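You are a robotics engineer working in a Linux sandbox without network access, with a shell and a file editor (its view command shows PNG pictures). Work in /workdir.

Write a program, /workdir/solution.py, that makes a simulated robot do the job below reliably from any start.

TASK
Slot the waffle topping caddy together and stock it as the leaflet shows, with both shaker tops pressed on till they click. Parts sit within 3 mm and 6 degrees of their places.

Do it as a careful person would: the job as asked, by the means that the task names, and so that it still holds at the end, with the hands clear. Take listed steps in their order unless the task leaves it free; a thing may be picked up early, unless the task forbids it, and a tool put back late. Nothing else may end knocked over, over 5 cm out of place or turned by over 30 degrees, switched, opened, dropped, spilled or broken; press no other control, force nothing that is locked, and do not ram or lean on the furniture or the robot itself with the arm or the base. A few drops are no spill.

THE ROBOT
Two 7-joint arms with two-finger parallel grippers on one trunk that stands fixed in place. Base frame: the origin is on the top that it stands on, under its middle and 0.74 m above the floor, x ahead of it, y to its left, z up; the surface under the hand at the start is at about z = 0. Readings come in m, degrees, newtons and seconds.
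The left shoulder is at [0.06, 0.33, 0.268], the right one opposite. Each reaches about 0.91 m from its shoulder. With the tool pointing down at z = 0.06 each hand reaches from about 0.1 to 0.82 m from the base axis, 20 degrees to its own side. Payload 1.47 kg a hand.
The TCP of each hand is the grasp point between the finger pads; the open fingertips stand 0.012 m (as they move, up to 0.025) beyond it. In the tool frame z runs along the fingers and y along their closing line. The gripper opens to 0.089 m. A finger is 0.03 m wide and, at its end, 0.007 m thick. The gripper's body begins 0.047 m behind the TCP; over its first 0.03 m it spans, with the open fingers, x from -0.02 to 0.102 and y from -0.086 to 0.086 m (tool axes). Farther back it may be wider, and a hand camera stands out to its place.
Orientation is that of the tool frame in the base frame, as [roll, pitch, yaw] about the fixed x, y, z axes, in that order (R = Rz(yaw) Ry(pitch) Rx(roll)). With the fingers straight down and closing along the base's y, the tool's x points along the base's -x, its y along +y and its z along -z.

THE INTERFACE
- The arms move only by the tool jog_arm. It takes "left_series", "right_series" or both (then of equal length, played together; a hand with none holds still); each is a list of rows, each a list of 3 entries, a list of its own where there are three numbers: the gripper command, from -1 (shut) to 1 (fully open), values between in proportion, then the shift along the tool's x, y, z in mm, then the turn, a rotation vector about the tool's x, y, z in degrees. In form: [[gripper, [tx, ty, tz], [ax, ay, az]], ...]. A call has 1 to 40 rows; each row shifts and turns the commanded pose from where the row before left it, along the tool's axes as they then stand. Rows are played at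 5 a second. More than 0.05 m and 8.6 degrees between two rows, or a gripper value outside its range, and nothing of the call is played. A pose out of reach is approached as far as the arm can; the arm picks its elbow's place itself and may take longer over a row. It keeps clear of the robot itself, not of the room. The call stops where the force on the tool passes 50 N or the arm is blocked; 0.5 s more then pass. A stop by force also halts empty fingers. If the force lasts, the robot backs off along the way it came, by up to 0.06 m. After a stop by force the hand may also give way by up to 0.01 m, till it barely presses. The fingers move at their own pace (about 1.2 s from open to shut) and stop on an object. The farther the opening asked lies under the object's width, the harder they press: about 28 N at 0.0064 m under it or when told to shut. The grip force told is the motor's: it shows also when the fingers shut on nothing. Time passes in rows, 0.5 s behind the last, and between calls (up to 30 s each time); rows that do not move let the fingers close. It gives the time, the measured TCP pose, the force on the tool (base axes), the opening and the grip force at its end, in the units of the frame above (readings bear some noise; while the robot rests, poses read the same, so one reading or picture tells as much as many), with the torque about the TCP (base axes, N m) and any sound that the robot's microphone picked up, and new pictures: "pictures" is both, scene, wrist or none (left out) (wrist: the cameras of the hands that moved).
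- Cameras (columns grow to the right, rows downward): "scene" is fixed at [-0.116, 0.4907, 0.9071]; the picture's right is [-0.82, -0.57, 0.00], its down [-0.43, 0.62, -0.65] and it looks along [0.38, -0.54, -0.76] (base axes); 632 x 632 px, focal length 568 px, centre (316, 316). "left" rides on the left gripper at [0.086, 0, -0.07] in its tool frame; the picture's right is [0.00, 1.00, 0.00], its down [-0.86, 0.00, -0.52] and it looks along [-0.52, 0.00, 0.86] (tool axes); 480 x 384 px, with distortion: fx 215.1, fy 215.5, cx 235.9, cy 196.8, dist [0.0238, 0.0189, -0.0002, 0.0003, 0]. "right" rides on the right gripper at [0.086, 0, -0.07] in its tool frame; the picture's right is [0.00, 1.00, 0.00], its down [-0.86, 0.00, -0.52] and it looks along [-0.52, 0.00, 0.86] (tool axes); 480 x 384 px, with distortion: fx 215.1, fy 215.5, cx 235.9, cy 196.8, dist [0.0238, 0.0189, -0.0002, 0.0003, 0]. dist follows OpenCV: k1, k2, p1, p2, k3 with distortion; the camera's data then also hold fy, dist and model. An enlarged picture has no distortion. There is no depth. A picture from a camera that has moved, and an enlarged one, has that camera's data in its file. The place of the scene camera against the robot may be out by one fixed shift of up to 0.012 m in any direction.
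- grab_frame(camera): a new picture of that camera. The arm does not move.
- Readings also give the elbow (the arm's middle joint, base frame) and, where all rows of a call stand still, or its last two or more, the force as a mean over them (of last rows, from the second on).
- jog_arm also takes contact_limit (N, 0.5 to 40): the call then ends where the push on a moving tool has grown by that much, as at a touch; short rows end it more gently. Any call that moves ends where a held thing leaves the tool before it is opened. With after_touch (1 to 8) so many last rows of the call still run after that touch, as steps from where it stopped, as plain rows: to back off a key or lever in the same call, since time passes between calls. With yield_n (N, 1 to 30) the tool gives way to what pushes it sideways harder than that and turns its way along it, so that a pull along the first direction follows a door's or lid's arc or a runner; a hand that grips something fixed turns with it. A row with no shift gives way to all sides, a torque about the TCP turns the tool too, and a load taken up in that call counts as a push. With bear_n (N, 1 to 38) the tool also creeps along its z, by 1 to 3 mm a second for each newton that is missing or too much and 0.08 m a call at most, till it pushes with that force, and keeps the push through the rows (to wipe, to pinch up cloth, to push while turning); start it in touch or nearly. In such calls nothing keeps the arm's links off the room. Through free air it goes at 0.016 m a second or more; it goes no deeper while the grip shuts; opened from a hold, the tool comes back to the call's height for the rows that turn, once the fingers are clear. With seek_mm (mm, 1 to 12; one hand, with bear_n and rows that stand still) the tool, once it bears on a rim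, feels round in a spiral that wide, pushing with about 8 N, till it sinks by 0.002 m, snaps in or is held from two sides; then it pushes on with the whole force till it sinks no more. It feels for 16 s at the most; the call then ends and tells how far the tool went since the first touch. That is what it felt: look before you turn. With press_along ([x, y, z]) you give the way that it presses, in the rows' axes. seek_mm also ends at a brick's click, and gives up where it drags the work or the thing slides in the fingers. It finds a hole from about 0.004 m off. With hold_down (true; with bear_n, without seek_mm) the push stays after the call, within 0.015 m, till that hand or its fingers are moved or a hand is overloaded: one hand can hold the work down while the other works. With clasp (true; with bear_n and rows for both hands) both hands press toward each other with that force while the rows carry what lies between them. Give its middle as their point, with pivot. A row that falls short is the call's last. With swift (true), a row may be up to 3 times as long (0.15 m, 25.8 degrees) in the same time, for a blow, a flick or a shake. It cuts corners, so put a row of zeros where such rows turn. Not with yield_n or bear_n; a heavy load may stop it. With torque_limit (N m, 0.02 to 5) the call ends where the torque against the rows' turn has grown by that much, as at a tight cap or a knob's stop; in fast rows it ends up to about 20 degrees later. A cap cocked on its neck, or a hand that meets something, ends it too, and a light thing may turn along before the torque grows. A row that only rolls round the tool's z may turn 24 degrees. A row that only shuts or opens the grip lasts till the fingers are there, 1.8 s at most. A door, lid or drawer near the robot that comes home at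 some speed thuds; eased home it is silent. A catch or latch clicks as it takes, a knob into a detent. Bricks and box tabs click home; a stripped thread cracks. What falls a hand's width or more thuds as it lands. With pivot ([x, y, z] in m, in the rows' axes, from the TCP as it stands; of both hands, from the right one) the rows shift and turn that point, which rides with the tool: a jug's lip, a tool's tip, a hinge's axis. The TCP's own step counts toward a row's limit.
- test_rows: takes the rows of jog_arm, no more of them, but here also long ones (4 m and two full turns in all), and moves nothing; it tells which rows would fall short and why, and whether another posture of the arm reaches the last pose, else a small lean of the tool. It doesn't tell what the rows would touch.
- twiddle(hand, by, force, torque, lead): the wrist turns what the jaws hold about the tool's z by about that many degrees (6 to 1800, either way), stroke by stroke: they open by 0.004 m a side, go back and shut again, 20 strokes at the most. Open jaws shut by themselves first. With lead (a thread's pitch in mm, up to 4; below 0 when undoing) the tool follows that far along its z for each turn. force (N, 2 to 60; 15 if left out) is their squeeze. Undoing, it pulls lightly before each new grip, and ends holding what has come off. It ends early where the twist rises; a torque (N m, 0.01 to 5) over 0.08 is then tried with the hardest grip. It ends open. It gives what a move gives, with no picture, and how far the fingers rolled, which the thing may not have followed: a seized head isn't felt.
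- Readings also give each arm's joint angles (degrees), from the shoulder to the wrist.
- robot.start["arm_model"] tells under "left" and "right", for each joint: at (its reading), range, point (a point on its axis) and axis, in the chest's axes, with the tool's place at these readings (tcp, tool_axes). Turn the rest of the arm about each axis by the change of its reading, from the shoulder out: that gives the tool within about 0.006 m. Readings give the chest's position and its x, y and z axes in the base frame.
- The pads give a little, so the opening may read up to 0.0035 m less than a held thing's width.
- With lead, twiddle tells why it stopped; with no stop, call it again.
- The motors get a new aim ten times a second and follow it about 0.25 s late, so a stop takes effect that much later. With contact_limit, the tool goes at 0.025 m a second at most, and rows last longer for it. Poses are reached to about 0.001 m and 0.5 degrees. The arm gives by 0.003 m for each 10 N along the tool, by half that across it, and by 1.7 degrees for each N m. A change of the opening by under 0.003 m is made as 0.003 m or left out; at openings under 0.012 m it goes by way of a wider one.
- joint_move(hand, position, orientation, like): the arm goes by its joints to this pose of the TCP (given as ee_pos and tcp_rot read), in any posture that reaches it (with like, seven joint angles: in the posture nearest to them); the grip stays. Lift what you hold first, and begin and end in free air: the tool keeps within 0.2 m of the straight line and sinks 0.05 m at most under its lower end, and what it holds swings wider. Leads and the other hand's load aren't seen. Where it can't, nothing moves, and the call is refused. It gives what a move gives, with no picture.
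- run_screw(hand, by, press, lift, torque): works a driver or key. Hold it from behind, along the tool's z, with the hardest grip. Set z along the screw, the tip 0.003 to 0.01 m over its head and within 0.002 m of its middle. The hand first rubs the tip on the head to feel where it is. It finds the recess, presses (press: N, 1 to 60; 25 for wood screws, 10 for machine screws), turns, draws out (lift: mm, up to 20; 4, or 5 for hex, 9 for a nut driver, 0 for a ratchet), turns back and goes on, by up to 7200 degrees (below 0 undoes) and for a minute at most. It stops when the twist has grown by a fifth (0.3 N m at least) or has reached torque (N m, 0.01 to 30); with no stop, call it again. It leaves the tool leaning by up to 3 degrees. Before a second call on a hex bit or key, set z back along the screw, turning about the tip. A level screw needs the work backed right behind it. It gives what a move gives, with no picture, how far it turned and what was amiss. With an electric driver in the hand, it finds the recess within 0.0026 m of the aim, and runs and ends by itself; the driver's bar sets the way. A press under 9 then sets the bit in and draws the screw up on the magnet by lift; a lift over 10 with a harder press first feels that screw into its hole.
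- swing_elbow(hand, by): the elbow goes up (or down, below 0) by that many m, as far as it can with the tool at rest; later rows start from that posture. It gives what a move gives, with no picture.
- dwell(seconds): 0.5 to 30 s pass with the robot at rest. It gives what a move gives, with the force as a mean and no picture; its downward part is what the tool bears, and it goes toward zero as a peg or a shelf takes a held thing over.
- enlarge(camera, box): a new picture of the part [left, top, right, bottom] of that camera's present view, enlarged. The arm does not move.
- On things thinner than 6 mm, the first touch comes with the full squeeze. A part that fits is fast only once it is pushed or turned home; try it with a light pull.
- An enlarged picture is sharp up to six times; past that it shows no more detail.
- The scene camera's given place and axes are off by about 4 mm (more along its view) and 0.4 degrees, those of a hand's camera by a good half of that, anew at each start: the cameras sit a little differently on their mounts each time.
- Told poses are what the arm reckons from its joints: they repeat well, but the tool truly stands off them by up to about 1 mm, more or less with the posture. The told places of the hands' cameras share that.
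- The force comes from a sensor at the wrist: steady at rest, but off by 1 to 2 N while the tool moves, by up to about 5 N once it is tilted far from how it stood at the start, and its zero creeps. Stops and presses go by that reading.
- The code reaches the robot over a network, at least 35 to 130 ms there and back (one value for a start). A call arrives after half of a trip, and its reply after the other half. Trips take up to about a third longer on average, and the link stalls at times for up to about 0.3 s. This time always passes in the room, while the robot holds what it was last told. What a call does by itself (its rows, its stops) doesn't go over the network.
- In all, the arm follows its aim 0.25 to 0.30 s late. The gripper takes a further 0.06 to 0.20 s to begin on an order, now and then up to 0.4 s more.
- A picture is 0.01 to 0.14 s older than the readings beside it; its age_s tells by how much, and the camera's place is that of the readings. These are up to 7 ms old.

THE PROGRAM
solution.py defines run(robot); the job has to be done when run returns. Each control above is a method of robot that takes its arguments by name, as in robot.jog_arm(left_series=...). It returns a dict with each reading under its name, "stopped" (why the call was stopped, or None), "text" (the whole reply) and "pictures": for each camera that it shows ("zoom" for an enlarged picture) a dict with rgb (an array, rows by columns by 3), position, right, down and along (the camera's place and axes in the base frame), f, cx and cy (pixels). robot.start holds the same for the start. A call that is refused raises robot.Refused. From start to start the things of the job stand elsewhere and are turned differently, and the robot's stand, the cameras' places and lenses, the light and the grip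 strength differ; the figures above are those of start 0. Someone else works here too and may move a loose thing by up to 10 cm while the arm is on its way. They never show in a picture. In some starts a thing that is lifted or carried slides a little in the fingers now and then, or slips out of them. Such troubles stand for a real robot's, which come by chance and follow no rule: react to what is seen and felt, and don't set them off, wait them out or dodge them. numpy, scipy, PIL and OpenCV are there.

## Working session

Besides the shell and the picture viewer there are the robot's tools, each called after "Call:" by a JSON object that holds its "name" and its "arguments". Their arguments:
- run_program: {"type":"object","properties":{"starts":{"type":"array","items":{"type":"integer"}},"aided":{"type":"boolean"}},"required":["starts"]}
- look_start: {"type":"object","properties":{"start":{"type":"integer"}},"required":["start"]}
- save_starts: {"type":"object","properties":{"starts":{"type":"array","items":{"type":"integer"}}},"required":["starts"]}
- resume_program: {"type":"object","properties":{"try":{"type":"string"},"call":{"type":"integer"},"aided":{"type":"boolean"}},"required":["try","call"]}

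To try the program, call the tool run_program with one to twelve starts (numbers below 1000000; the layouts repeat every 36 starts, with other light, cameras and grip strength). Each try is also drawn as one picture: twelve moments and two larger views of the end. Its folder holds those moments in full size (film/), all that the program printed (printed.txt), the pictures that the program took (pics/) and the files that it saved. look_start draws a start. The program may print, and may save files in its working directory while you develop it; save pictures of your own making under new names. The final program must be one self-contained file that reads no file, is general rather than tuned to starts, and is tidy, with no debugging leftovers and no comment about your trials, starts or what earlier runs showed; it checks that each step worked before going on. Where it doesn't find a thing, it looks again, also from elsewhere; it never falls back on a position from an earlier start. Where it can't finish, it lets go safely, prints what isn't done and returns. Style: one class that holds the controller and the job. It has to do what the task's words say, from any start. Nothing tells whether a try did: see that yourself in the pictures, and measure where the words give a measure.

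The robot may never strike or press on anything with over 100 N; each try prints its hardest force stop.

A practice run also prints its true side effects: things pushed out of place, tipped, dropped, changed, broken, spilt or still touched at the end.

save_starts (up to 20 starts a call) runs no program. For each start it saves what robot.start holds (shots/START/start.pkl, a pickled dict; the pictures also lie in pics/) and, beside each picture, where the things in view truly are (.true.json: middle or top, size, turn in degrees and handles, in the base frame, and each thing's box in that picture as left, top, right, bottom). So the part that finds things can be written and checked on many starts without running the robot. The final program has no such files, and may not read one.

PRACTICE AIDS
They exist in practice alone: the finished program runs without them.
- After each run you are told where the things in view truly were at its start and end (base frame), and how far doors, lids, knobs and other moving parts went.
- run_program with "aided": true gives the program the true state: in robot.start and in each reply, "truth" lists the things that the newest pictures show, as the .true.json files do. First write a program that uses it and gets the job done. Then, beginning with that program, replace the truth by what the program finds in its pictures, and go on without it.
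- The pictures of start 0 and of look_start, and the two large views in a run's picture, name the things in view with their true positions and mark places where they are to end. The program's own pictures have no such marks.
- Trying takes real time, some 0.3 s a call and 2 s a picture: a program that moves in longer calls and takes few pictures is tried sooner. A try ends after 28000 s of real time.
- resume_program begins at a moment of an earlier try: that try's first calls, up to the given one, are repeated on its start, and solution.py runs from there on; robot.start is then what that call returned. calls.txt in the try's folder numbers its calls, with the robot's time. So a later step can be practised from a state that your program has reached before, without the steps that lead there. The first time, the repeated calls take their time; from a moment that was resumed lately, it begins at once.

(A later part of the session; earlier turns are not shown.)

```bash
cd /workdir && cat src/20_plan.py
```

```text
    # ---------------------------------------------------------------- planning

    @staticmethod
    def gripper_parts(gap):
        """Points that fill the fingers, their knuckles and the gripper's housing, in the tool frame."""
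        tip, inner, elbow = tip_reach(gap), gap / 2, 53 + 0.39 * gap
        finger = np.vstack([box_points((-15, 15), (inner, inner + 7), (tip - 38, tip), 9),
                            box_points((-8.5, 8.5), (inner + 7, inner + 13), (tip - 38, tip - 9), 9)])
        knuckle = np.vstack([box_points((-7, 7), (50, elbow), (-52, -41), 9),
                             *(np.linspace((x, inner + 13, tip - 38), (x, elbow, -41), 7) for x in (-8, 8))])
        return [finger, knuckle, finger * (1, -1, 1), knuckle * (1, -1, 1), box_points((-20, 28), (-50, 50), (-77, -46), 16)]

    def hand_points(self, gap):
        """Points that fill the gripper, its camera and the wrist, in the tool frame."""
        rim = np.radians(np.arange(0, 360, 20))
        wrist = [np.c_[45 * np.cos(rim), 45 * np.sin(rim), np.full(len(rim), z)] for z in range(-80, -260, -25)]
        return np.vstack([*self.gripper_parts(gap), box_points((28, 102), (-25, 25), (-95, -50), 16), *wrist])

    @staticmethod
    def foot_points(kind):
        """Points over the underside of a thing, in its own frame."""
        _, _, length, width, rounding, _ = PRISMS[kind][0]
        return box_points((-length - rounding, length + rounding), (-width - rounding, width + rounding), (0, 0), 14)

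    def prisms(self, without=(), near=None):
        """The prisms of the things that stand about: x, y, cos, sin, half length, half width, rounding, top."""
        table = []
        for thing in self.things.values():
            if thing.name not in without and not thing.lost and (near is None or norm(thing.pose[:2, 3] - near[0][:2]) < near[1]):
                yaw = np.radians(bearing(thing.pose[:, 0]))
                for x, y, length, width, rounding, height in PRISMS[thing.kind]:
                    x, y, top = carried(thing.pose, (x, y, height))
                    table.append((x, y, np.cos(yaw), np.sin(yaw), length, width, rounding, top))
        return np.reshape(table, (-1, 8))

    @staticmethod
    def separation(points, prisms):
        """For each point and prism, how far the point lies beside the prism and how far above it."""
        x, y, cos, sin, length, width, rounding, top = prisms.T
        dx, dy = points[:, :1] - x, points[:, 1:2] - y
        along, across = np.abs(cos * dx + sin * dy) - length, np.abs(cos * dy - sin * dx) - width
        beside = np.hypot(np.maximum(along, 0), np.maximum(across, 0)) + np.minimum(np.maximum(along, across), 0)
        return beside - rounding, points[:, 2:] - top

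    def clearance(self, points, prisms):
        beside, above = self.separation(points, prisms)
        return np.min(np.maximum(beside, above))

    def columns(self):
        """The upright parts of the robot, each with the distance that a hand has to keep from its axis."""
        return [(self.shoulder[hand][:2], 80) for hand in HANDS] + [(np.zeros(2), 45)]

    def eased(self, pose):
        """A tool pose moved out from the robot's columns to the nearest place where the hand can turn freely."""
        shifts = np.mgrid[0:201:10, -200:201:10].reshape(2, -1).T
        free = np.all([norm(pose[:2, 3] + shifts - axis, axis=1) > margin + 140 for axis, margin in self.columns()], 0)
        return shifted(pose, *shifts[np.argmin(norm(shifts, axis=1) + 1000 * ~free)])

    def route(self, hand, start, end, points, prisms):
        """A way from one pose to another that rises as far as points of the tool frame need to pass over all prisms."""
        def across(first, last):
            if apart(first, last) < 40 and norm(rotation_vector(inverse(first) @ last)) < 10:
                return [first, last]
            return [first, self.eased(first), *self.arc(hand, self.eased(first), self.eased(last)), last]

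        swept = [carried(pose, points) for pose in across(at_height(start, 0), at_height(end, 0))]
        safe = 0.0
        for a, b in zip(swept, swept[1:]):
            for part in np.linspace(0, 1, int(norm(b - a, axis=1).max() / 20) + 2):
                beside, above = self.separation(a + part * (b - a), prisms)
                safe = max(safe, 15 - np.min(above[beside < 20], initial=15))
        return across(*(at_height(pose, max(safe, pose[2, 3])) for pose in (start, end))) + [end]

    def envelope(self, hand, grasp=None, kind=None):
        """The points of a hand and of what it holds, in the tool frame."""
        if grasp is None and self.load[hand]:
            grasp, kind = inverse(self.load[hand].pose) @ self.tool(hand), self.load[hand].kind
        if grasp is None:
            return self.hand_points(self.opening[hand])
        return np.vstack([self.hand_points(GRIPS[kind][0]), carried(inverse(grasp), self.foot_points(kind))])

    def way_to(self, hand, pose):
        held = (self.load[hand].name,) if self.load[hand] else ()
        return self.route(hand, self.aim[hand], pose, self.envelope(hand), self.prisms(held))

    def strain(self, hand, pose):
        """A cost for how near a tool pose lies to the limits of the arm."""
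        wrist = carried(pose, (0, 0, -247)) - self.shoulder[hand]
        stretch = np.hypot(norm(wrist[:2]) - 76, wrist[2])
        _, radius, twist = self.polar(hand, pose)
        camera = norm(carried(pose, (102, 0, -70))[:2] - self.shoulder[hand][:2])
        if not 100 < stretch < 655 or camera < 85:
            return np.inf
        excess = [(170 - stretch) / 20, (stretch - 560) / 30, (abs(twist) - 125) / 25, (170 - camera) / 40]
        return np.sum(np.maximum(excess, 0) ** 2) + abs(twist) / 400 + radius / 1000

    @staticmethod
    def grasp(kind, lean):
        """The tool's pose in the frame of the thing that it holds."""
        width, _, tips = GRIPS[kind]
        corner = 15 * abs(np.sin(np.radians(lean)))
        return frame(z=tips + corner * (0.8 if kind in ROUND else 0.0)) @ pointing_down(lean) @ frame(z=-tip_reach(width))

    def in_caddy(self, pose):
        return np.all(np.abs(carried(inverse(self.things["base"].pose), pose[:3, 3])[:2]) < (100, 64))

    def opening_for(self, thing):
        width, opening, _ = GRIPS[thing.kind]
        return width + 6 if thing.kind in ROUND and self.in_caddy(thing.pose) else opening

    def options(self, thing, goals, hands):
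        """Ways to take a thing and to set it at one of its goals, the best first."""
        beside_board = ("board",) if self.crowded_by_board(thing) is not None else ()
        prisms = self.prisms(without=(thing.name, *beside_board))
        open_hand, shut_hand = self.hand_points(self.opening_for(thing)), self.hand_points(GRIPS[thing.kind][0] + 5)
        spins = range(0, 360, 15) if thing.kind in ROUND else (0, 180)

        def crowding(points, least):
            room = min(self.clearance(points, prisms), points[:, 2].min() + 1)
            free = min(norm(points[:, :2] - axis, axis=1).min() - margin for axis, margin in self.columns())
            return 40 / (room - least + 1) + 20 / (free + 5) if room > least and free > 0 else np.inf

        found = []
        for lean in (0, 10, 20, 30, -10, -20):
            grasp = self.grasp(thing.kind, lean)
            tight = [crowding(carried(goal @ grasp, shut_hand), -1) for goal in goals]
            for spin in spins:
                pick = thing.pose @ frame(yaw=spin) @ grasp
                cost = crowding(carried(pick, open_hand), -3 if self.in_caddy(thing.pose) else 1) + abs(lean) / 6
                for hand in hands:
                    for goal, crowded in zip(goals, tight):
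                        total = cost + crowded / 4 + self.strain(hand, pick) + self.strain(hand, goal @ grasp) + 0.4 * (hand != self.hand)
                        if np.isfinite(total):
                            found.append(SimpleNamespace(cost=total, hand=hand, spin=spin, lean=lean, grasp=grasp, goal=goal))
        return sorted(found, key=lambda option: option.cost)

    def free_spots(self, thing, count):
        """Places on the bare table near the caddy where a thing can be set down with room round it."""
        rows, columns = np.nonzero(self.bare_table[::5, ::5] > PRISMS[thing.kind][0][2] + 45)
        spots = np.c_[np.c_[columns, rows] * 5 * MAP_STEP + WORK_AREA[0], 0 * rows]
        room = self.separation(spots, self.prisms((thing.name,)))[0].min(1) - PRISMS[thing.kind][0][2]
        from_robot = np.min([norm(spots[:, :2] - axis, axis=1) - margin for axis, margin in self.columns()], 0)
        from_base = norm(spots - self.things["base"].pose[:3, 3], axis=1)
        cost = from_base + 5 * np.maximum(100 - room, 0) + 3 * np.maximum(190 - from_robot, 0)
        chosen = []
        for index in np.argsort(cost):
            if room[index] > 45 and from_base[index] > 150 and len(chosen) < count and all(norm(spots[index] - other) > 120 for other in chosen):
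                chosen.append(spots[index])
        return [frame(*spot, yaw) for spot in chosen for yaw in range(0, 360, 45)]
```

```bash
cd /workdir && cat src/30_see.py
```

```text
    # ------------------------------------------------------------------ seeing

    @staticmethod
    def camera_pose(picture):
        pose = frame(*1000 * np.array(picture["position"]))
        pose[:3, :3] = Rotation.from_matrix(np.array([picture[axis] for axis in ("right", "down", "along")]).T).as_matrix()
        return pose

    def look(self, hand, points=None):
        """An undistorted picture from a hand's camera, enlarged as far as keeps the given points in it."""
        lens = self.robot.start["pictures"][hand]
        size = np.array(lens["rgb"].shape[1::-1])
        low, high = np.zeros(2), size
        if points is not None:
            seen = carried(inverse(self.tool(hand) @ self.mount[hand]), points)
            pixels = np.clip(lens["f"] * seen[:, :2] / np.maximum(seen[:, 2:], 1) + (lens["cx"], lens["cy"]), 0, size)
            half = size / 2 * np.clip(np.max(np.ptp(pixels, axis=0) / size), 1 / 6, 1)
            middle = np.clip((pixels.min(0) + pixels.max(0)) / 2, half, size - half)
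            low, high = middle - half, middle + half
        picture = self.robot.enlarge(camera=hand, box=[int(round(v)) for v in (*low, *high)])["pictures"]["zoom"]
        return self.view(hand, picture)

    def view(self, hand, picture):
        told = self.camera_pose(picture)
        return SimpleNamespace(hand=hand, rgb=np.asarray(picture["rgb"], np.float32), told=told, tool=told @ inverse(self.mount[hand]),
                               gap=self.gap(hand), f=picture["f"], centre=np.array([picture["cx"], picture["cy"]]) - 0.5)

    def camera(self, view):
        return view.told @ self.mount_error[view.hand]

    @staticmethod
    def pixels(view, seen):
        """Where points of the camera's frame lie in a view."""
        return view.f * seen[..., :2] / np.maximum(seen[..., 2:], 1) + view.centre

    @staticmethod
    def sample(image, pixels):
        pixels = pixels.astype(np.float32)
        return cv2.remap(image, pixels[..., 0], pixels[..., 1], cv2.INTER_LINEAR, borderMode=cv2.BORDER_REPLICATE)

    def likeness(self, hand, rgb, colour, faint=False):
        """How well pixels match a colour, or a faint shade of it, from 0 to 1; colours are taken against the table's."""
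        logs = np.log(rgb + 4) - self.table_colour[hand]
        light, chroma = logs[..., 1], logs[..., ::2] - logs[..., 1:2]
        saturation = norm(chroma, axis=-1)
        if colour == "table":
            return ramp(saturation, 0.11, 0.06) * ramp(light, -0.8, -0.55) * ramp(light, 0.36, 0.24)
        if colour == "white":
            return ramp(norm(chroma - (0.035, -0.055), axis=-1), 0.11, 0.07) * ramp(light, 0.1, 0.32)
        hue, tolerance, least, most = COLOURS[colour]
        if faint:
            tolerance, least = 1.3 * tolerance, 0.17
        off = np.abs(wrapped(np.degrees(np.arctan2(chroma[..., 1], chroma[..., 0])) - hue))
        return ramp(off, 1.3 * tolerance, 0.8 * tolerance) * ramp(saturation, 0.7 * least, 1.1 * least) * ramp(saturation, 1.1 * most, 0.9 * most)

    @staticmethod
    @lru_cache
    def edges(kind):
        """Points along the edges of a thing, each with its direction and the normals of the two faces that meet there."""
        if kind in PLATES:
            thickness, half = PLATES[kind]
            outline = [(-x, z) for x, z in half] + half[::-1]
            rings = np.array([[(x, y, z) for x, z in outline] for y in (-thickness / 2, thickness / 2)], float)
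        else:
            angles = np.radians(np.arange(0, 360, 8))
            rings = np.array([np.c_[r * np.cos(angles), r * np.sin(angles), 0 * angles + z] for r, z in PROFILES[kind]])
        following = np.roll(rings, -1, axis=1)
        cap = np.broadcast_to(rings[-1].mean(0) - rings[0].mean(0), rings[:1].shape)
        faces = np.concatenate([-cap, np.cross(following - rings, np.roll(rings, -1, axis=0) - rings)[:-1], cap])
        faces /= norm(faces, axis=-1, keepdims=True)
        sides = faces[1:-1]
        lines = np.concatenate([np.stack([following, rings, faces[:-1], faces[1:]], 2).reshape(-1, 4, 3),
                                np.stack([rings[:-1], rings[1:], np.roll(sides, 1, axis=1), sides], 2).reshape(-1, 4, 3)])
        if kind == "base":
            corners = np.array([(94.5, 58.5, RIM), (-94.5, 58.5, RIM), (-94.5, -58.5, RIM), (94.5, -58.5, RIM)])
            inner = [(b, a, (0, 0, 1), np.cross((0, 0, 1), b - a) / norm(b - a)) for a, b in zip(corners, np.roll(corners, -1, 0))]
            lines = np.concatenate([lines, inner])
        found = []
        for start, end, one, other in lines:
            length = norm(end - start)
            count = max(int(length / (1.2 if length < 20 and kind in PLATES else 3)), 1)
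            found += [(start + (end - start) * (i + 0.5) / count, (end - start) / length, one, other) for i in range(count)]
        return np.array(found)

    @staticmethod
    def within(kind, points):
        """Which points of a thing's own frame lie inside it."""
        x, y, z = np.moveaxis(points, -1, 0)
        halves, heights = zip(*(PLATES[kind][1] if kind in PLATES else PROFILES[kind]))
        half = np.interp(z + 0.3, heights, halves, 0, 0) - 0.3
        return (np.abs(x) < half) & (np.abs(y) < PLATES[kind][0] / 2 - 0.3) if kind in PLATES else np.hypot(x, y) < half

    def hidden(self, view, thing, pose, points):
        """Which points of a thing are hidden in a view by the gripper, by other things or by the thing itself."""
        eye = carried(inverse(pose), self.camera(view)[:3, 3])
        rays = points[:, None] + np.linspace(0.1, 1, 30)[:, None] ** 2 * (eye - points)[:, None]
        x, y, z = np.moveaxis(carried(inverse(view.tool) @ pose, rays), -1, 0)
        outward = np.abs(y) - view.gap / 2
        ends = tip_reach(view.gap) + 3 - 36 * (outward > 15) - 0.6 * np.maximum(outward - 15, 0)
        covered = (np.abs(x) < 18) & (outward > -1.5) & (z < ends) | (x < 40) & (z < -42)
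        covered |= (carried(pose, rays)[..., 2] < height_of("rest")) & (thing.colour == "wood")
        prisms = self.prisms((thing.name, "rest"), near=(carried(pose, (0, 0, 0)), 350))
        beside, above = self.separation(carried(pose, rays).reshape(-1, 3), prisms)
        covered |= (np.maximum(beside, above) < -0.5).any(1).reshape(x.shape)
        return (covered | self.within(thing.kind, rays) & (thing.kind != "base")).any(1)

    def measure(self, view, thing, pose, reach):
        """Finds the edges of the picture that lie within reach of a thing's edges, square to them."""
        camera = self.camera(view)
        points, along, one, other = self.edges(thing.kind).transpose(1, 0, 2)
        sight = carried(inverse(pose), camera[:3, 3]) - points
        front = np.stack([np.sum(sight * one, 1), np.sum(sight * other, 1)]) > 0
        bend = np.sum(one * other, 1, keepdims=True)
        inner = (thing.kind == "base") & np.all(np.abs(points[:, :2]) < (99, 63), 1)
        outline = (front[0] != front[1]) | inner
        crease = front.all(0) & (bend[:, 0] < 0.9) & (thing.kind != "base")
        to_camera = inverse(camera) @ pose
        at = self.pixels(view, carried(to_camera, points))
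        keep = (outline | crease) & (np.sum(np.cross(one, other) * along, 1) > 0)
        keep &= np.all((at > 4) & (at < np.array(view.rgb.shape[1::-1]) - 5), 1)
        keep[keep] = ~self.hidden(view, thing, pose, points[keep])
        if keep.sum() < 8:
            return None
        inward = np.where(front[0, :, None], bend * one - other, bend * other - one)[keep]
        points, at, outline = points[keep], at[keep], outline[keep]
        tangent = self.pixels(view, carried(to_camera, points + along[keep])) - at
        length = norm(tangent, axis=1, keepdims=True)
        tangent /= length + 1e-9
        normal = tangent[:, ::-1] * (1, -1)
        normal *= -np.sign(np.sum(normal * (self.pixels(view, carried(to_camera, points + inward)) - at), 1, keepdims=True))
        scale = view.f / np.median(carried(to_camera, points)[:, 2])
        steps = np.arange(-int(reach * scale) - 6, int(reach * scale) + 7)
        smooth = cv2.GaussianBlur(view.rgb ** 2, (0, 0), 0.7)
        line = at[:, None] + steps[:, None] * normal[:, None]
        linear = np.mean([self.sample(smooth, line + side * tangent[:, None]) for side in (-2, -1, 0, 1, 2)], 0)
        profile = np.sqrt(linear)
        slope = norm(np.roll(linear, -1, 1) - np.roll(linear, 1, 1), axis=2)
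        before, after = np.roll(slope, 1, 1), np.roll(slope, -1, 1)
        contrast = 75 * slope / ((profile.mean(2) + 5) * (profile.mean(2) + 50))
        strength = contrast ** 2 / (contrast ** 2 + 60) * (slope >= before) * (slope > after)
        strength[:, :3] = strength[:, -3:] = 0
        if thing.colour in COLOURS:
            like, light = self.likeness(view.hand, profile, thing.colour, faint=True), np.log(profile.mean(2) + 4)
            darker = ramp(np.roll(light, 3, 1) - np.roll(light, -3, 1), 0.05, 0.3)
            gate = np.roll(like, 2, 1) * np.where(outline[:, None], np.maximum(1 - np.roll(like, -3, 1), darker), 0.7)
            strength *= np.maximum(gate, 0.6 * (thing.kind in ROUND))
        offset = steps + np.clip((after - before) / (2 * (2 * slope - before - after) + 1e-6), -0.5, 0.5)
        return SimpleNamespace(view=view, points=points, at=at, normal=normal, scale=scale, steps=steps, offset=offset,
                               strength=strength, weight=ramp(length[:, 0] / scale, 0, 0.6))

    def match(self, views, thing, placing, spread, search=True):
        """Fits a thing's edges to views.

        placing(values) gives the thing's pose and the error of the camera's mount; spread tells how far each
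        value may be from zero. Returns the values and the share of the edges that was found.
        """
        spread, values, quality = np.array(spread, float), np.zeros(len(spread)), 0.0

        def moved(m, trial):
            pose, error = placing(trial)
            return np.sum((self.pixels(m.view, carried(inverse(m.view.told @ error) @ pose, m.points)) - m.at) * m.normal, 1)

        for window in ((None, 1.5, 0.7, 0.4) if search else (3.0, 1.5, 0.7, 0.4)):
            reach = 2 * spread.max() if window is None else 3 * window
            measured = [m for m in (self.measure(view, thing, placing(values)[0], reach) for view in views) if m]
            if not measured:
                return values, 0.0
            rates = [np.stack([moved(m, values + step) - moved(m, values) for step in np.eye(len(values)) / 10], 1) * 10 for m in measured]
            if window is None:
                values = self.best_on_grid(measured, rates, spread)
                continue
            change = np.zeros(len(values))
            for _ in range(5):
                normal, pull, found = np.diag(3 / spread ** 2), -3 * (values / spread ** 2), []
                for m, rate in zip(measured, rates):
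                    sigma = max(window * m.scale, 0.9)
                    miss = m.offset - (moved(m, values) + rate @ change)[:, None]
                    support = m.strength * np.exp(-(miss / sigma) ** 2 / 2)
                    best = np.arange(len(miss)), support.argmax(1)
                    weight = m.weight * support[best] / sigma ** 2
                    normal += rate.T @ (rate * weight[:, None])
                    pull += rate.T @ (weight * (miss[best] + rate @ change))
                    found.append(np.c_[support[best] * m.weight, m.weight])
                change = np.linalg.solve(normal, pull)
            values = values + change
            quality = np.divide(*np.vstack(found).sum(0))
        return values, quality

    @staticmethod
    def best_on_grid(measured, rates, spread):
        """The values within their spread at which the most edges are met."""
        travel = np.sqrt(np.mean(np.vstack([rate / m.scale for m, rate in zip(measured, rates)]) ** 2, 0))
        axes = [np.linspace(-s, s, 2 * min(int(s * t / 0.7) + 1, 10) + 1) for s, t in zip(spread, travel)]
        grid = np.stack(np.meshgrid(*axes), -1).reshape(-1, len(spread))
        score = np.zeros(len(grid))
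        for m, rate in zip(measured, rates):
            width = 2 * int(0.7 * m.scale) + 1
            near = cv2.GaussianBlur(cv2.dilate(m.strength, np.ones((1, width))), (2 * width + 1, 1), 0) * m.weight[:, None]
            index = np.clip(np.rint(grid @ rate.T).astype(int) - m.steps[0], 0, len(m.steps) - 1)
            score += near[np.arange(len(near)), index].sum(1)
        return grid[np.argmax(score * (1 - 0.03 * np.sum((grid / spread) ** 2, 1)))]

    def match_holes(self, view, thing, placing, spread):
        """Fits the ring of holes in a shaker top to a view, as match does with edges."""
        spread = np.array(spread, float)

        def on_face(values, pixels):
            camera = inverse(placing(values)[0] @ frame(z=height_of(thing.kind))) @ self.camera(view)
            rays = np.c_[(pixels - view.centre) / view.f, np.ones(len(pixels))] @ camera[:3, :3].T
            return camera[:2, 3] - rays[:, :2] * camera[2, 3] / rays[:, 2:]

        size = view.f / norm(carried(placing(0 * spread)[0], (0, 0, height_of(thing.kind))) - view.told[:3, 3])
        light = np.log(view.rgb.mean(2) + 4)
        spots = cv2.GaussianBlur(light, (0, 0), 1.4 * size) - cv2.GaussianBlur(light, (0, 0), 0.5 * size)
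        rows, columns = np.nonzero((spots > 0.05) & (spots == cv2.dilate(spots, np.ones((2 * int(1.2 * size) + 1,) * 2))))
        dy, dx = np.gradient(spots)
        bends = np.c_[np.gradient(dx, axis=1)[rows, columns], np.gradient(dy, axis=0)[rows, columns]]
        pixels = np.c_[columns, rows] - np.clip(np.c_[dx[rows, columns], dy[rows, columns]] / np.minimum(bends, -1e-6), -1, 1)
        pixels = pixels[(bends.max(1) < 0.2 * bends.min(1)) & (norm(on_face(0 * spread, pixels), axis=1) < 2 * spread.max() + 12)]
        if len(pixels) < 7:
            return 0 * spread, 0.0
        places = on_face(0 * spread, pixels)
        middles = box_points(*[(-2 * spread.max(), 2 * spread.max())] * 2, (0, 0), 0.5)[::2, :2]
        misses = np.abs(norm(places - middles[:, None], axis=2) - HOLE_RING)
        ring = pixels[misses[np.exp(-misses ** 2).sum(1).argmax()] < 1.3]
        if len(ring) < 7:
            return 0 * spread, 0.0

        def residuals(values):
            holes = on_face(values, ring) @ (1, 1j)
            phase = np.mean(np.exp(12j * np.angle(holes)))
            return np.r_[np.abs(holes) - HOLE_RING, np.angle(np.exp(12j * np.angle(holes)) / phase) * HOLE_RING / 12, 0.05 * values / spread]

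        values = least_squares(lambda v: np.r_[residuals(v)[:len(ring)], 0.05 * v / spread], 0 * spread, loss="soft_l1", f_scale=0.2).x
        fit = least_squares(residuals, values, loss="cauchy", f_scale=0.15)
        return fit.x, np.sum(np.hypot(*fit.fun[:2 * len(ring)].reshape(2, -1)) < 0.5) / 12

    def refine(self, view, thing, spread, about=0.0):
        """A thing's pose from a view and how well it fits; spread gives its play along and about its axes at a height."""
        free = np.flatnonzero(spread)

        def placing(values):
            return thing.pose @ frame(z=about) @ nudge(values @ np.eye(6)[free]) @ frame(z=-about), self.mount_error[view.hand]

        if thing.kind in ("top", "capped"):
            values, quality = self.match_holes(view, thing, placing, np.array(spread)[free])
        else:
            values, quality = self.match([view], thing, placing, np.array(spread)[free])
        return placing(values)[0], quality

    def look_at(self, hand, thing, margin=12):
        """A picture that is filled by a thing and a margin round it."""
        length, width = np.max([(abs(x) + a + r, abs(y) + b + r) for x, y, a, b, r, _ in PRISMS[thing.kind]], 0) + margin
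        return self.look(hand, carried(thing.pose, box_points((-length, length), (-width, width), (0, height_of(thing.kind)), 999)))

    def locate(self, hand, thing, shift=10.0, spin=4.0):
        """Brings the pose of a standing thing up to date, and tells whether the thing was there."""
        spread = (shift, shift, 7 * (hand not in self.calibrated), 0, 0, spin * (thing.kind not in ROUND))
        pose, quality = self.refine(self.look_at(hand, thing, shift + 6), thing, spread)
        if quality < GOOD_FIT[thing.kind]:
            return False
        pose = at_height(pose, thing.pose[2, 3])
        if thing.kind == "base":
            for part in self.things.values():
                if part.placed:
                    part.pose = pose @ inverse(thing.pose) @ part.pose
        thing.pose = pose
        return True

    def see_load(self, hand):
        """The pose in which a hand's camera sees its load, or None."""
        thing = self.load[hand]
        view = self.look_at(hand, thing)
        for slide, pitch in ((6, 2), (12, 12)):
            pose, quality = self.refine(view, thing, (slide, 1, slide + 2, 0, pitch, 0.5 * (thing.kind not in ROUND)), GRIPS[thing.kind][2])
            if quality >= GOOD_FIT[thing.kind]:
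                return pose
        return None

    def measure_grasp(self, hand):
        """How the hand holds its load just now: the tool's pose in the frame of the thing."""
        thing, pose = self.load[hand], self.see_load(hand)
        if pose is None:
            raise RuntimeError(f"the {thing.name} sits askew in the {hand} hand")
        thing.pose = pose @ inverse(thing.distortion)
        return inverse(thing.pose) @ self.tool(hand)

    def calibrate(self, hand):
        """Finds how a hand's camera truly sits, from views of the base from many sides and heights."""
        base = self.things["base"]
        azimuth, _, _ = self.polar(hand, base.pose)
        over = frame(*base.pose[:2, 3], 250, azimuth)
        poses = [over @ frame(yaw=twist) @ pointing_down(0) for twist in (-120, -60, 0, 60, 120)]
        poses += [at_height(pose, 130) for pose in poses[::-1]]
        poses = [pose for pose in poses if self.strain(hand, pose) < 6
                 and self.clearance(carried(pose, self.hand_points(20)), self.prisms()) > 20]
        if len(poses) < 3:
            return
        self.use(hand)
        self.overlook(hand, base.pose)
        self.opening[hand], views = 20, []
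        for pose in poses:
            way = self.way_to(hand, pose)
            if self.reaches(hand, way):
                self.go(hand, way)
                if not views and not self.locate(hand, base):
                    raise RuntimeError("the base isn't where it was")
                views.append(self.look_at(hand, base))

        def placing(values):
            return base.pose @ frame(*values[:2], 0, values[2]), self.mount_error[hand] @ nudge(values[3:])

        for _ in range(3 * (len(views) >= 3)):
            values, quality = self.match(views, base, placing, (5, 5, 2, 3, 3, 3, 0.3, 0.3, 0.3), search=False)
            base.pose, self.mount_error[hand] = placing(values)
        if len(views) >= 3 and quality >= GOOD_FIT["base"]:
            self.calibrated.append(hand)
        else:
            self.mount_error[hand] = np.eye(4)
```

```bash
cd /workdir && cat src/40_find.py
```

```text
    # ----------------------------------------------------------------- finding

    def trust(self, view):
        """How much each pixel of a view tells: nothing where the gripper is, and most straight down."""
        rows, columns = np.indices(view.rgb.shape[:2])
        rays = np.dstack([columns - view.centre[0], rows - view.centre[1], 0 * rows + view.f])
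        trust = (np.minimum(rays @ view.told[2, :3] / norm(rays, axis=2), 0) ** 2).astype(np.float32)
        for part in self.gripper_parts(view.gap):
            outline = self.pixels(view, carried(inverse(view.told) @ view.tool, part))
            cv2.fillConvexPoly(trust, cv2.convexHull(outline.astype(np.int32)), 0)
        return cv2.erode(trust, np.ones((9, 9)))

    def flatten(self, view, image, height, area):
        """An image of a view as it falls on a level plane, mapped over an area given by its corners."""
        plane = inverse(self.camera(view)) @ frame(*area[0], height)
        lens = np.array([[view.f, 0, view.centre[0]], [0, view.f, view.centre[1]], [0, 0, 1]])
        size = [int(side / MAP_STEP) + 1 for side in np.subtract(area[1], area[0])]
        return cv2.warpPerspective(image.astype(np.float32), lens @ plane[:3, [0, 1, 3]] * (MAP_STEP, MAP_STEP, 1), size,
                                   flags=cv2.INTER_LINEAR | cv2.WARP_INVERSE_MAP)

    def learn_table_colour(self, hand, views):
        """Takes the commonest colour in front of the robot for that of the table."""
        samples = []
        for view in views:
            flat = self.flatten(view, np.dstack([np.log(view.rgb + 4), self.trust(view)]), 0, ((60, -420), (440, 420)))
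            samples.append(flat[cv2.erode(flat[..., 3], np.ones((3, 3))) > 0.3, :3])
        samples = np.vstack(samples)
        middle = np.median(samples, 0)
        for width in (0.15, 0.08, 0.05):
            off = samples - middle
            middle = np.median(samples[(np.ptp(off, axis=1) < width) & (np.abs(off[:, 1]) < 0.5)], 0)
        self.table_colour[hand] = middle.astype(np.float32)

    def colour_maps(self, views, colour, heights, area):
        """For each height, a map of the share of the views that show a colour there."""
        images = [np.dstack([self.likeness(v.hand, v.rgb, colour), np.ones(v.rgb.shape[:2])]) * self.trust(v)[..., None] for v in views]
        sums = [sum(self.flatten(view, image, height, area) for view, image in zip(views, images)) for height in heights]
        return [total[..., 0] / (total[..., 1] + 0.15) for total in sums]

    def circle_map(self, views, radius, height, area):
        """A map of how clearly the views show a level circle round each point."""
        total = 0
        for view in views:
            flat = self.flatten(view, np.dstack([np.log(cv2.GaussianBlur(view.rgb, (0, 0), 0.8).mean(2) + 4), self.trust(view)]), height, area)
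            dy, dx = np.gradient(flat[..., 0])
            trust = cv2.erode(flat[..., 1], np.ones((3, 3)))
            weight = trust / (dx ** 2 + dy ** 2 + 0.02 ** 2)
            total += np.dstack([(dx ** 2 - dy ** 2) * weight, 2 * dx * dy * weight, trust])
        y, x = np.mgrid[-9:10, -9:10] * MAP_STEP
        ring, angle = ramp(np.abs(np.hypot(x, y) - radius), 6, 2), 2 * np.arctan2(y, x)
        return sum(cv2.filter2D(total[..., i] / (total[..., 2] + 0.15), -1, ring * wave(angle) / ring.sum())
                   for i, wave in enumerate((np.cos, np.sin)))

    def candidates(self, views, thing, area):
        """The likeliest poses for a thing: its layers show its colour, bare table is round it, and nothing else stands there."""
        layers = np.array([(x, y, 1, 0, *rest) for x, y, *rest in PATTERNS[thing.kind]], float)
        heights = layers[:, -1] + thing.pose[2, 3]
        table = self.colour_maps(views, "table", [0], area)[0]
        maps = self.colour_maps(views, thing.colour, heights, area)
        if thing.kind == "bottle":
            maps[-1:] = self.colour_maps(views, "white", heights[-1:], area)
        extent = int(np.max(np.hypot(layers[:, 4], np.abs(layers[:, 1]) + layers[:, 5]) + layers[:, 6] + 35) / MAP_STEP)
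        y, x = np.mgrid[-extent:extent + 1, -extent:extent + 1] * MAP_STEP
        best, best_yaw = np.zeros_like(table), np.zeros_like(table)
        for yaw in [0] if thing.kind in ROUND else range(-180, 0, 4):
            beside, _ = self.separation(carried(frame(yaw=-yaw), np.c_[x.ravel(), y.ravel(), 0 * x.ravel()]), layers)
            beside = beside.T.reshape(-1, *x.shape)
            around = (beside.min(0) > 8) * (beside.min(0) < 32) * 1.0
            around /= around.sum()
            masks = [mask / mask.sum() - around * (thing.colour != "table") for mask in ramp(beside, 2, -2)]
            score = np.prod([np.maximum(cv2.filter2D(layer, -1, mask), 0.02) for layer, mask in zip(maps, masks)], 0) ** (1 / len(maps))
            if thing.kind == "top":
                score = ramp(score, 0.2, 0.6) * self.circle_map(views, layers[0, -2], heights[0], area)
            score *= ramp(cv2.filter2D(table, -1, around), 0.1, 0.45)
            best_yaw[score > best] = yaw
            best = np.maximum(best, score)
        places = np.dstack([*np.indices(best.shape)[::-1] * MAP_STEP + np.reshape(area[0], (2, 1, 1)), 0 * best])
        likely = best > 0.15
        room = self.separation(places[likely], self.prisms((thing.name, "rest")))[0].min(1)
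        best[likely] *= room > np.max(layers[:, 5] + layers[:, 6]) + (20 if thing.kind == "divider" else -8)
        found = []
        while best.max() > 0.15 and len(found) < 5:
            row, column = np.unravel_index(best.argmax(), best.shape)
            found.append(frame(*places[row, column, :2], thing.pose[2, 3], best_yaw[row, column]))
            cv2.circle(best, (int(column), int(row)), extent * 2 // 3, 0, -1)
        return found

    def overlook(self, hand, pose, twist=0.0):
        """Takes a hand high up to where its camera looks down on a place."""
        azimuth, distance, _ = self.polar(hand, pose)
        radius = np.clip(distance, 260, 480)
        lean = -np.clip((distance - radius) / 8, 0, 25)
        return self.fly(hand, self.around_shoulder(hand, azimuth, radius, 370, twist) @ pointing_down(lean))

    def nearest_hand(self, pose):
        loaded = [hand for hand in HANDS if self.load[hand]]
        return min(loaded or HANDS, key=lambda hand: self.polar(hand, pose)[1] + 200 * (hand != self.hand))

    def find(self, thing, views, area):
        """Finds a thing in views of an area and makes sure of it with a closer look."""
        last_seen = thing.pose
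        for thing.pose in self.candidates(views, thing, area):
            hand = self.nearest_hand(thing.pose)
            self.use(hand)
            if self.overlook(hand, thing.pose) and self.locate(hand, thing, 12, 5):
                thing.lost = False
                return True
        thing.pose = last_seen
        return False

    def survey(self):
        """Views of the whole table."""
        views = []
        for hand in [hand for hand in HANDS if self.load[hand]] or HANDS:
            self.use(hand)
            seen = [self.look(hand) for azimuth, radius, lean in SURVEY[hand]
                    if self.fly(hand, self.around_shoulder(hand, azimuth, radius, 420) @ pointing_down(lean))]
            if hand not in self.table_colour:
                self.learn_table_colour(hand, seen)
            views += seen
        return views

    def search(self, thing):
        """Looks for a lost thing round the place where it was last seen, then over the whole table."""
        x, y = thing.pose[:2, 3]
        hand = self.nearest_hand(thing.pose)
        self.use(hand)
        for pause in (2, 5):
            self.overlook(hand, thing.pose)
            self.wait(pause)
            spots = [shifted(frame(x, y), *frame(yaw=angle)[:2, 0] * 90) for angle in (0, 120, 240)]
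            views = [self.look(hand) for spot in spots if self.overlook(hand, spot)]
            if views and self.find(thing, views, ((x - 240, y - 240), (x + 240, y + 240))):
                return
        if not self.find(thing, self.survey(), WORK_AREA):
            raise RuntimeError(f"the {thing.name} can't be found")

    def take_stock(self):
        """Finds all parts, the leaflet and the bare table, and sets the cameras right."""
        wanted = [("base", "base", "brown", 0), ("board", "board", "wood", REST_FLOOR), *((name, "divider", "wood", REST_FLOOR) for name in DIVIDERS),
                  *((name, kind, colour, 0) for name, (kind, colour, _, _) in STOCK.items() if colour != "white"),
                  ("sign", "sign", "green", 0), ("sugar shaker", "shaker", "white", 0), *((name, "top", "table", 0) for name in TOPS)]
        for name, kind, colour, z in [("leaflet", "leaflet", "white", 0), *wanted]:
            self.add(name, kind, frame(z=z), colour).lost = True
        for _ in range(2):
            views = self.survey()
            self.note_obstacles(views)
            for name, _, _, _ in wanted:
                if self.things[name].lost:
                    self.find(self.things[name], views, WORK_AREA)
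            missing = [name for name, _, _, _ in wanted if self.things[name].lost]
            if not missing:
                break
        else:
            raise RuntimeError("not found: " + ", ".join(missing))
        first, second, board = (self.things[name] for name in (*DIVIDERS, "board"))
        if apart(first.pose, board.pose) < apart(second.pose, board.pose):
            first.pose, second.pose = second.pose, first.pose
        self.add("rest", "rest", at_height(second.pose, 0))
        for hand in sorted(HANDS, key=lambda hand: hand != self.hand):
            self.calibrate(hand)
        if not self.calibrated:
            raise RuntimeError("no camera gets a good view of the base")

    def note_obstacles(self, views):
        """Maps how far each place is from the end of the bare table, and finds the stand of the leaflet."""
        table = self.colour_maps(views, "table", [0], WORK_AREA)[0]
        self.bare_table = MAP_STEP * cv2.distanceTransform((table > 0.4).astype(np.uint8), cv2.DIST_L2, 5)
        leaflet = self.things["leaflet"]
        for pose in self.candidates(views, leaflet, ((300, -1100), (1000, 500)))[:1]:
            leaflet.pose, leaflet.lost = pose, False
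```

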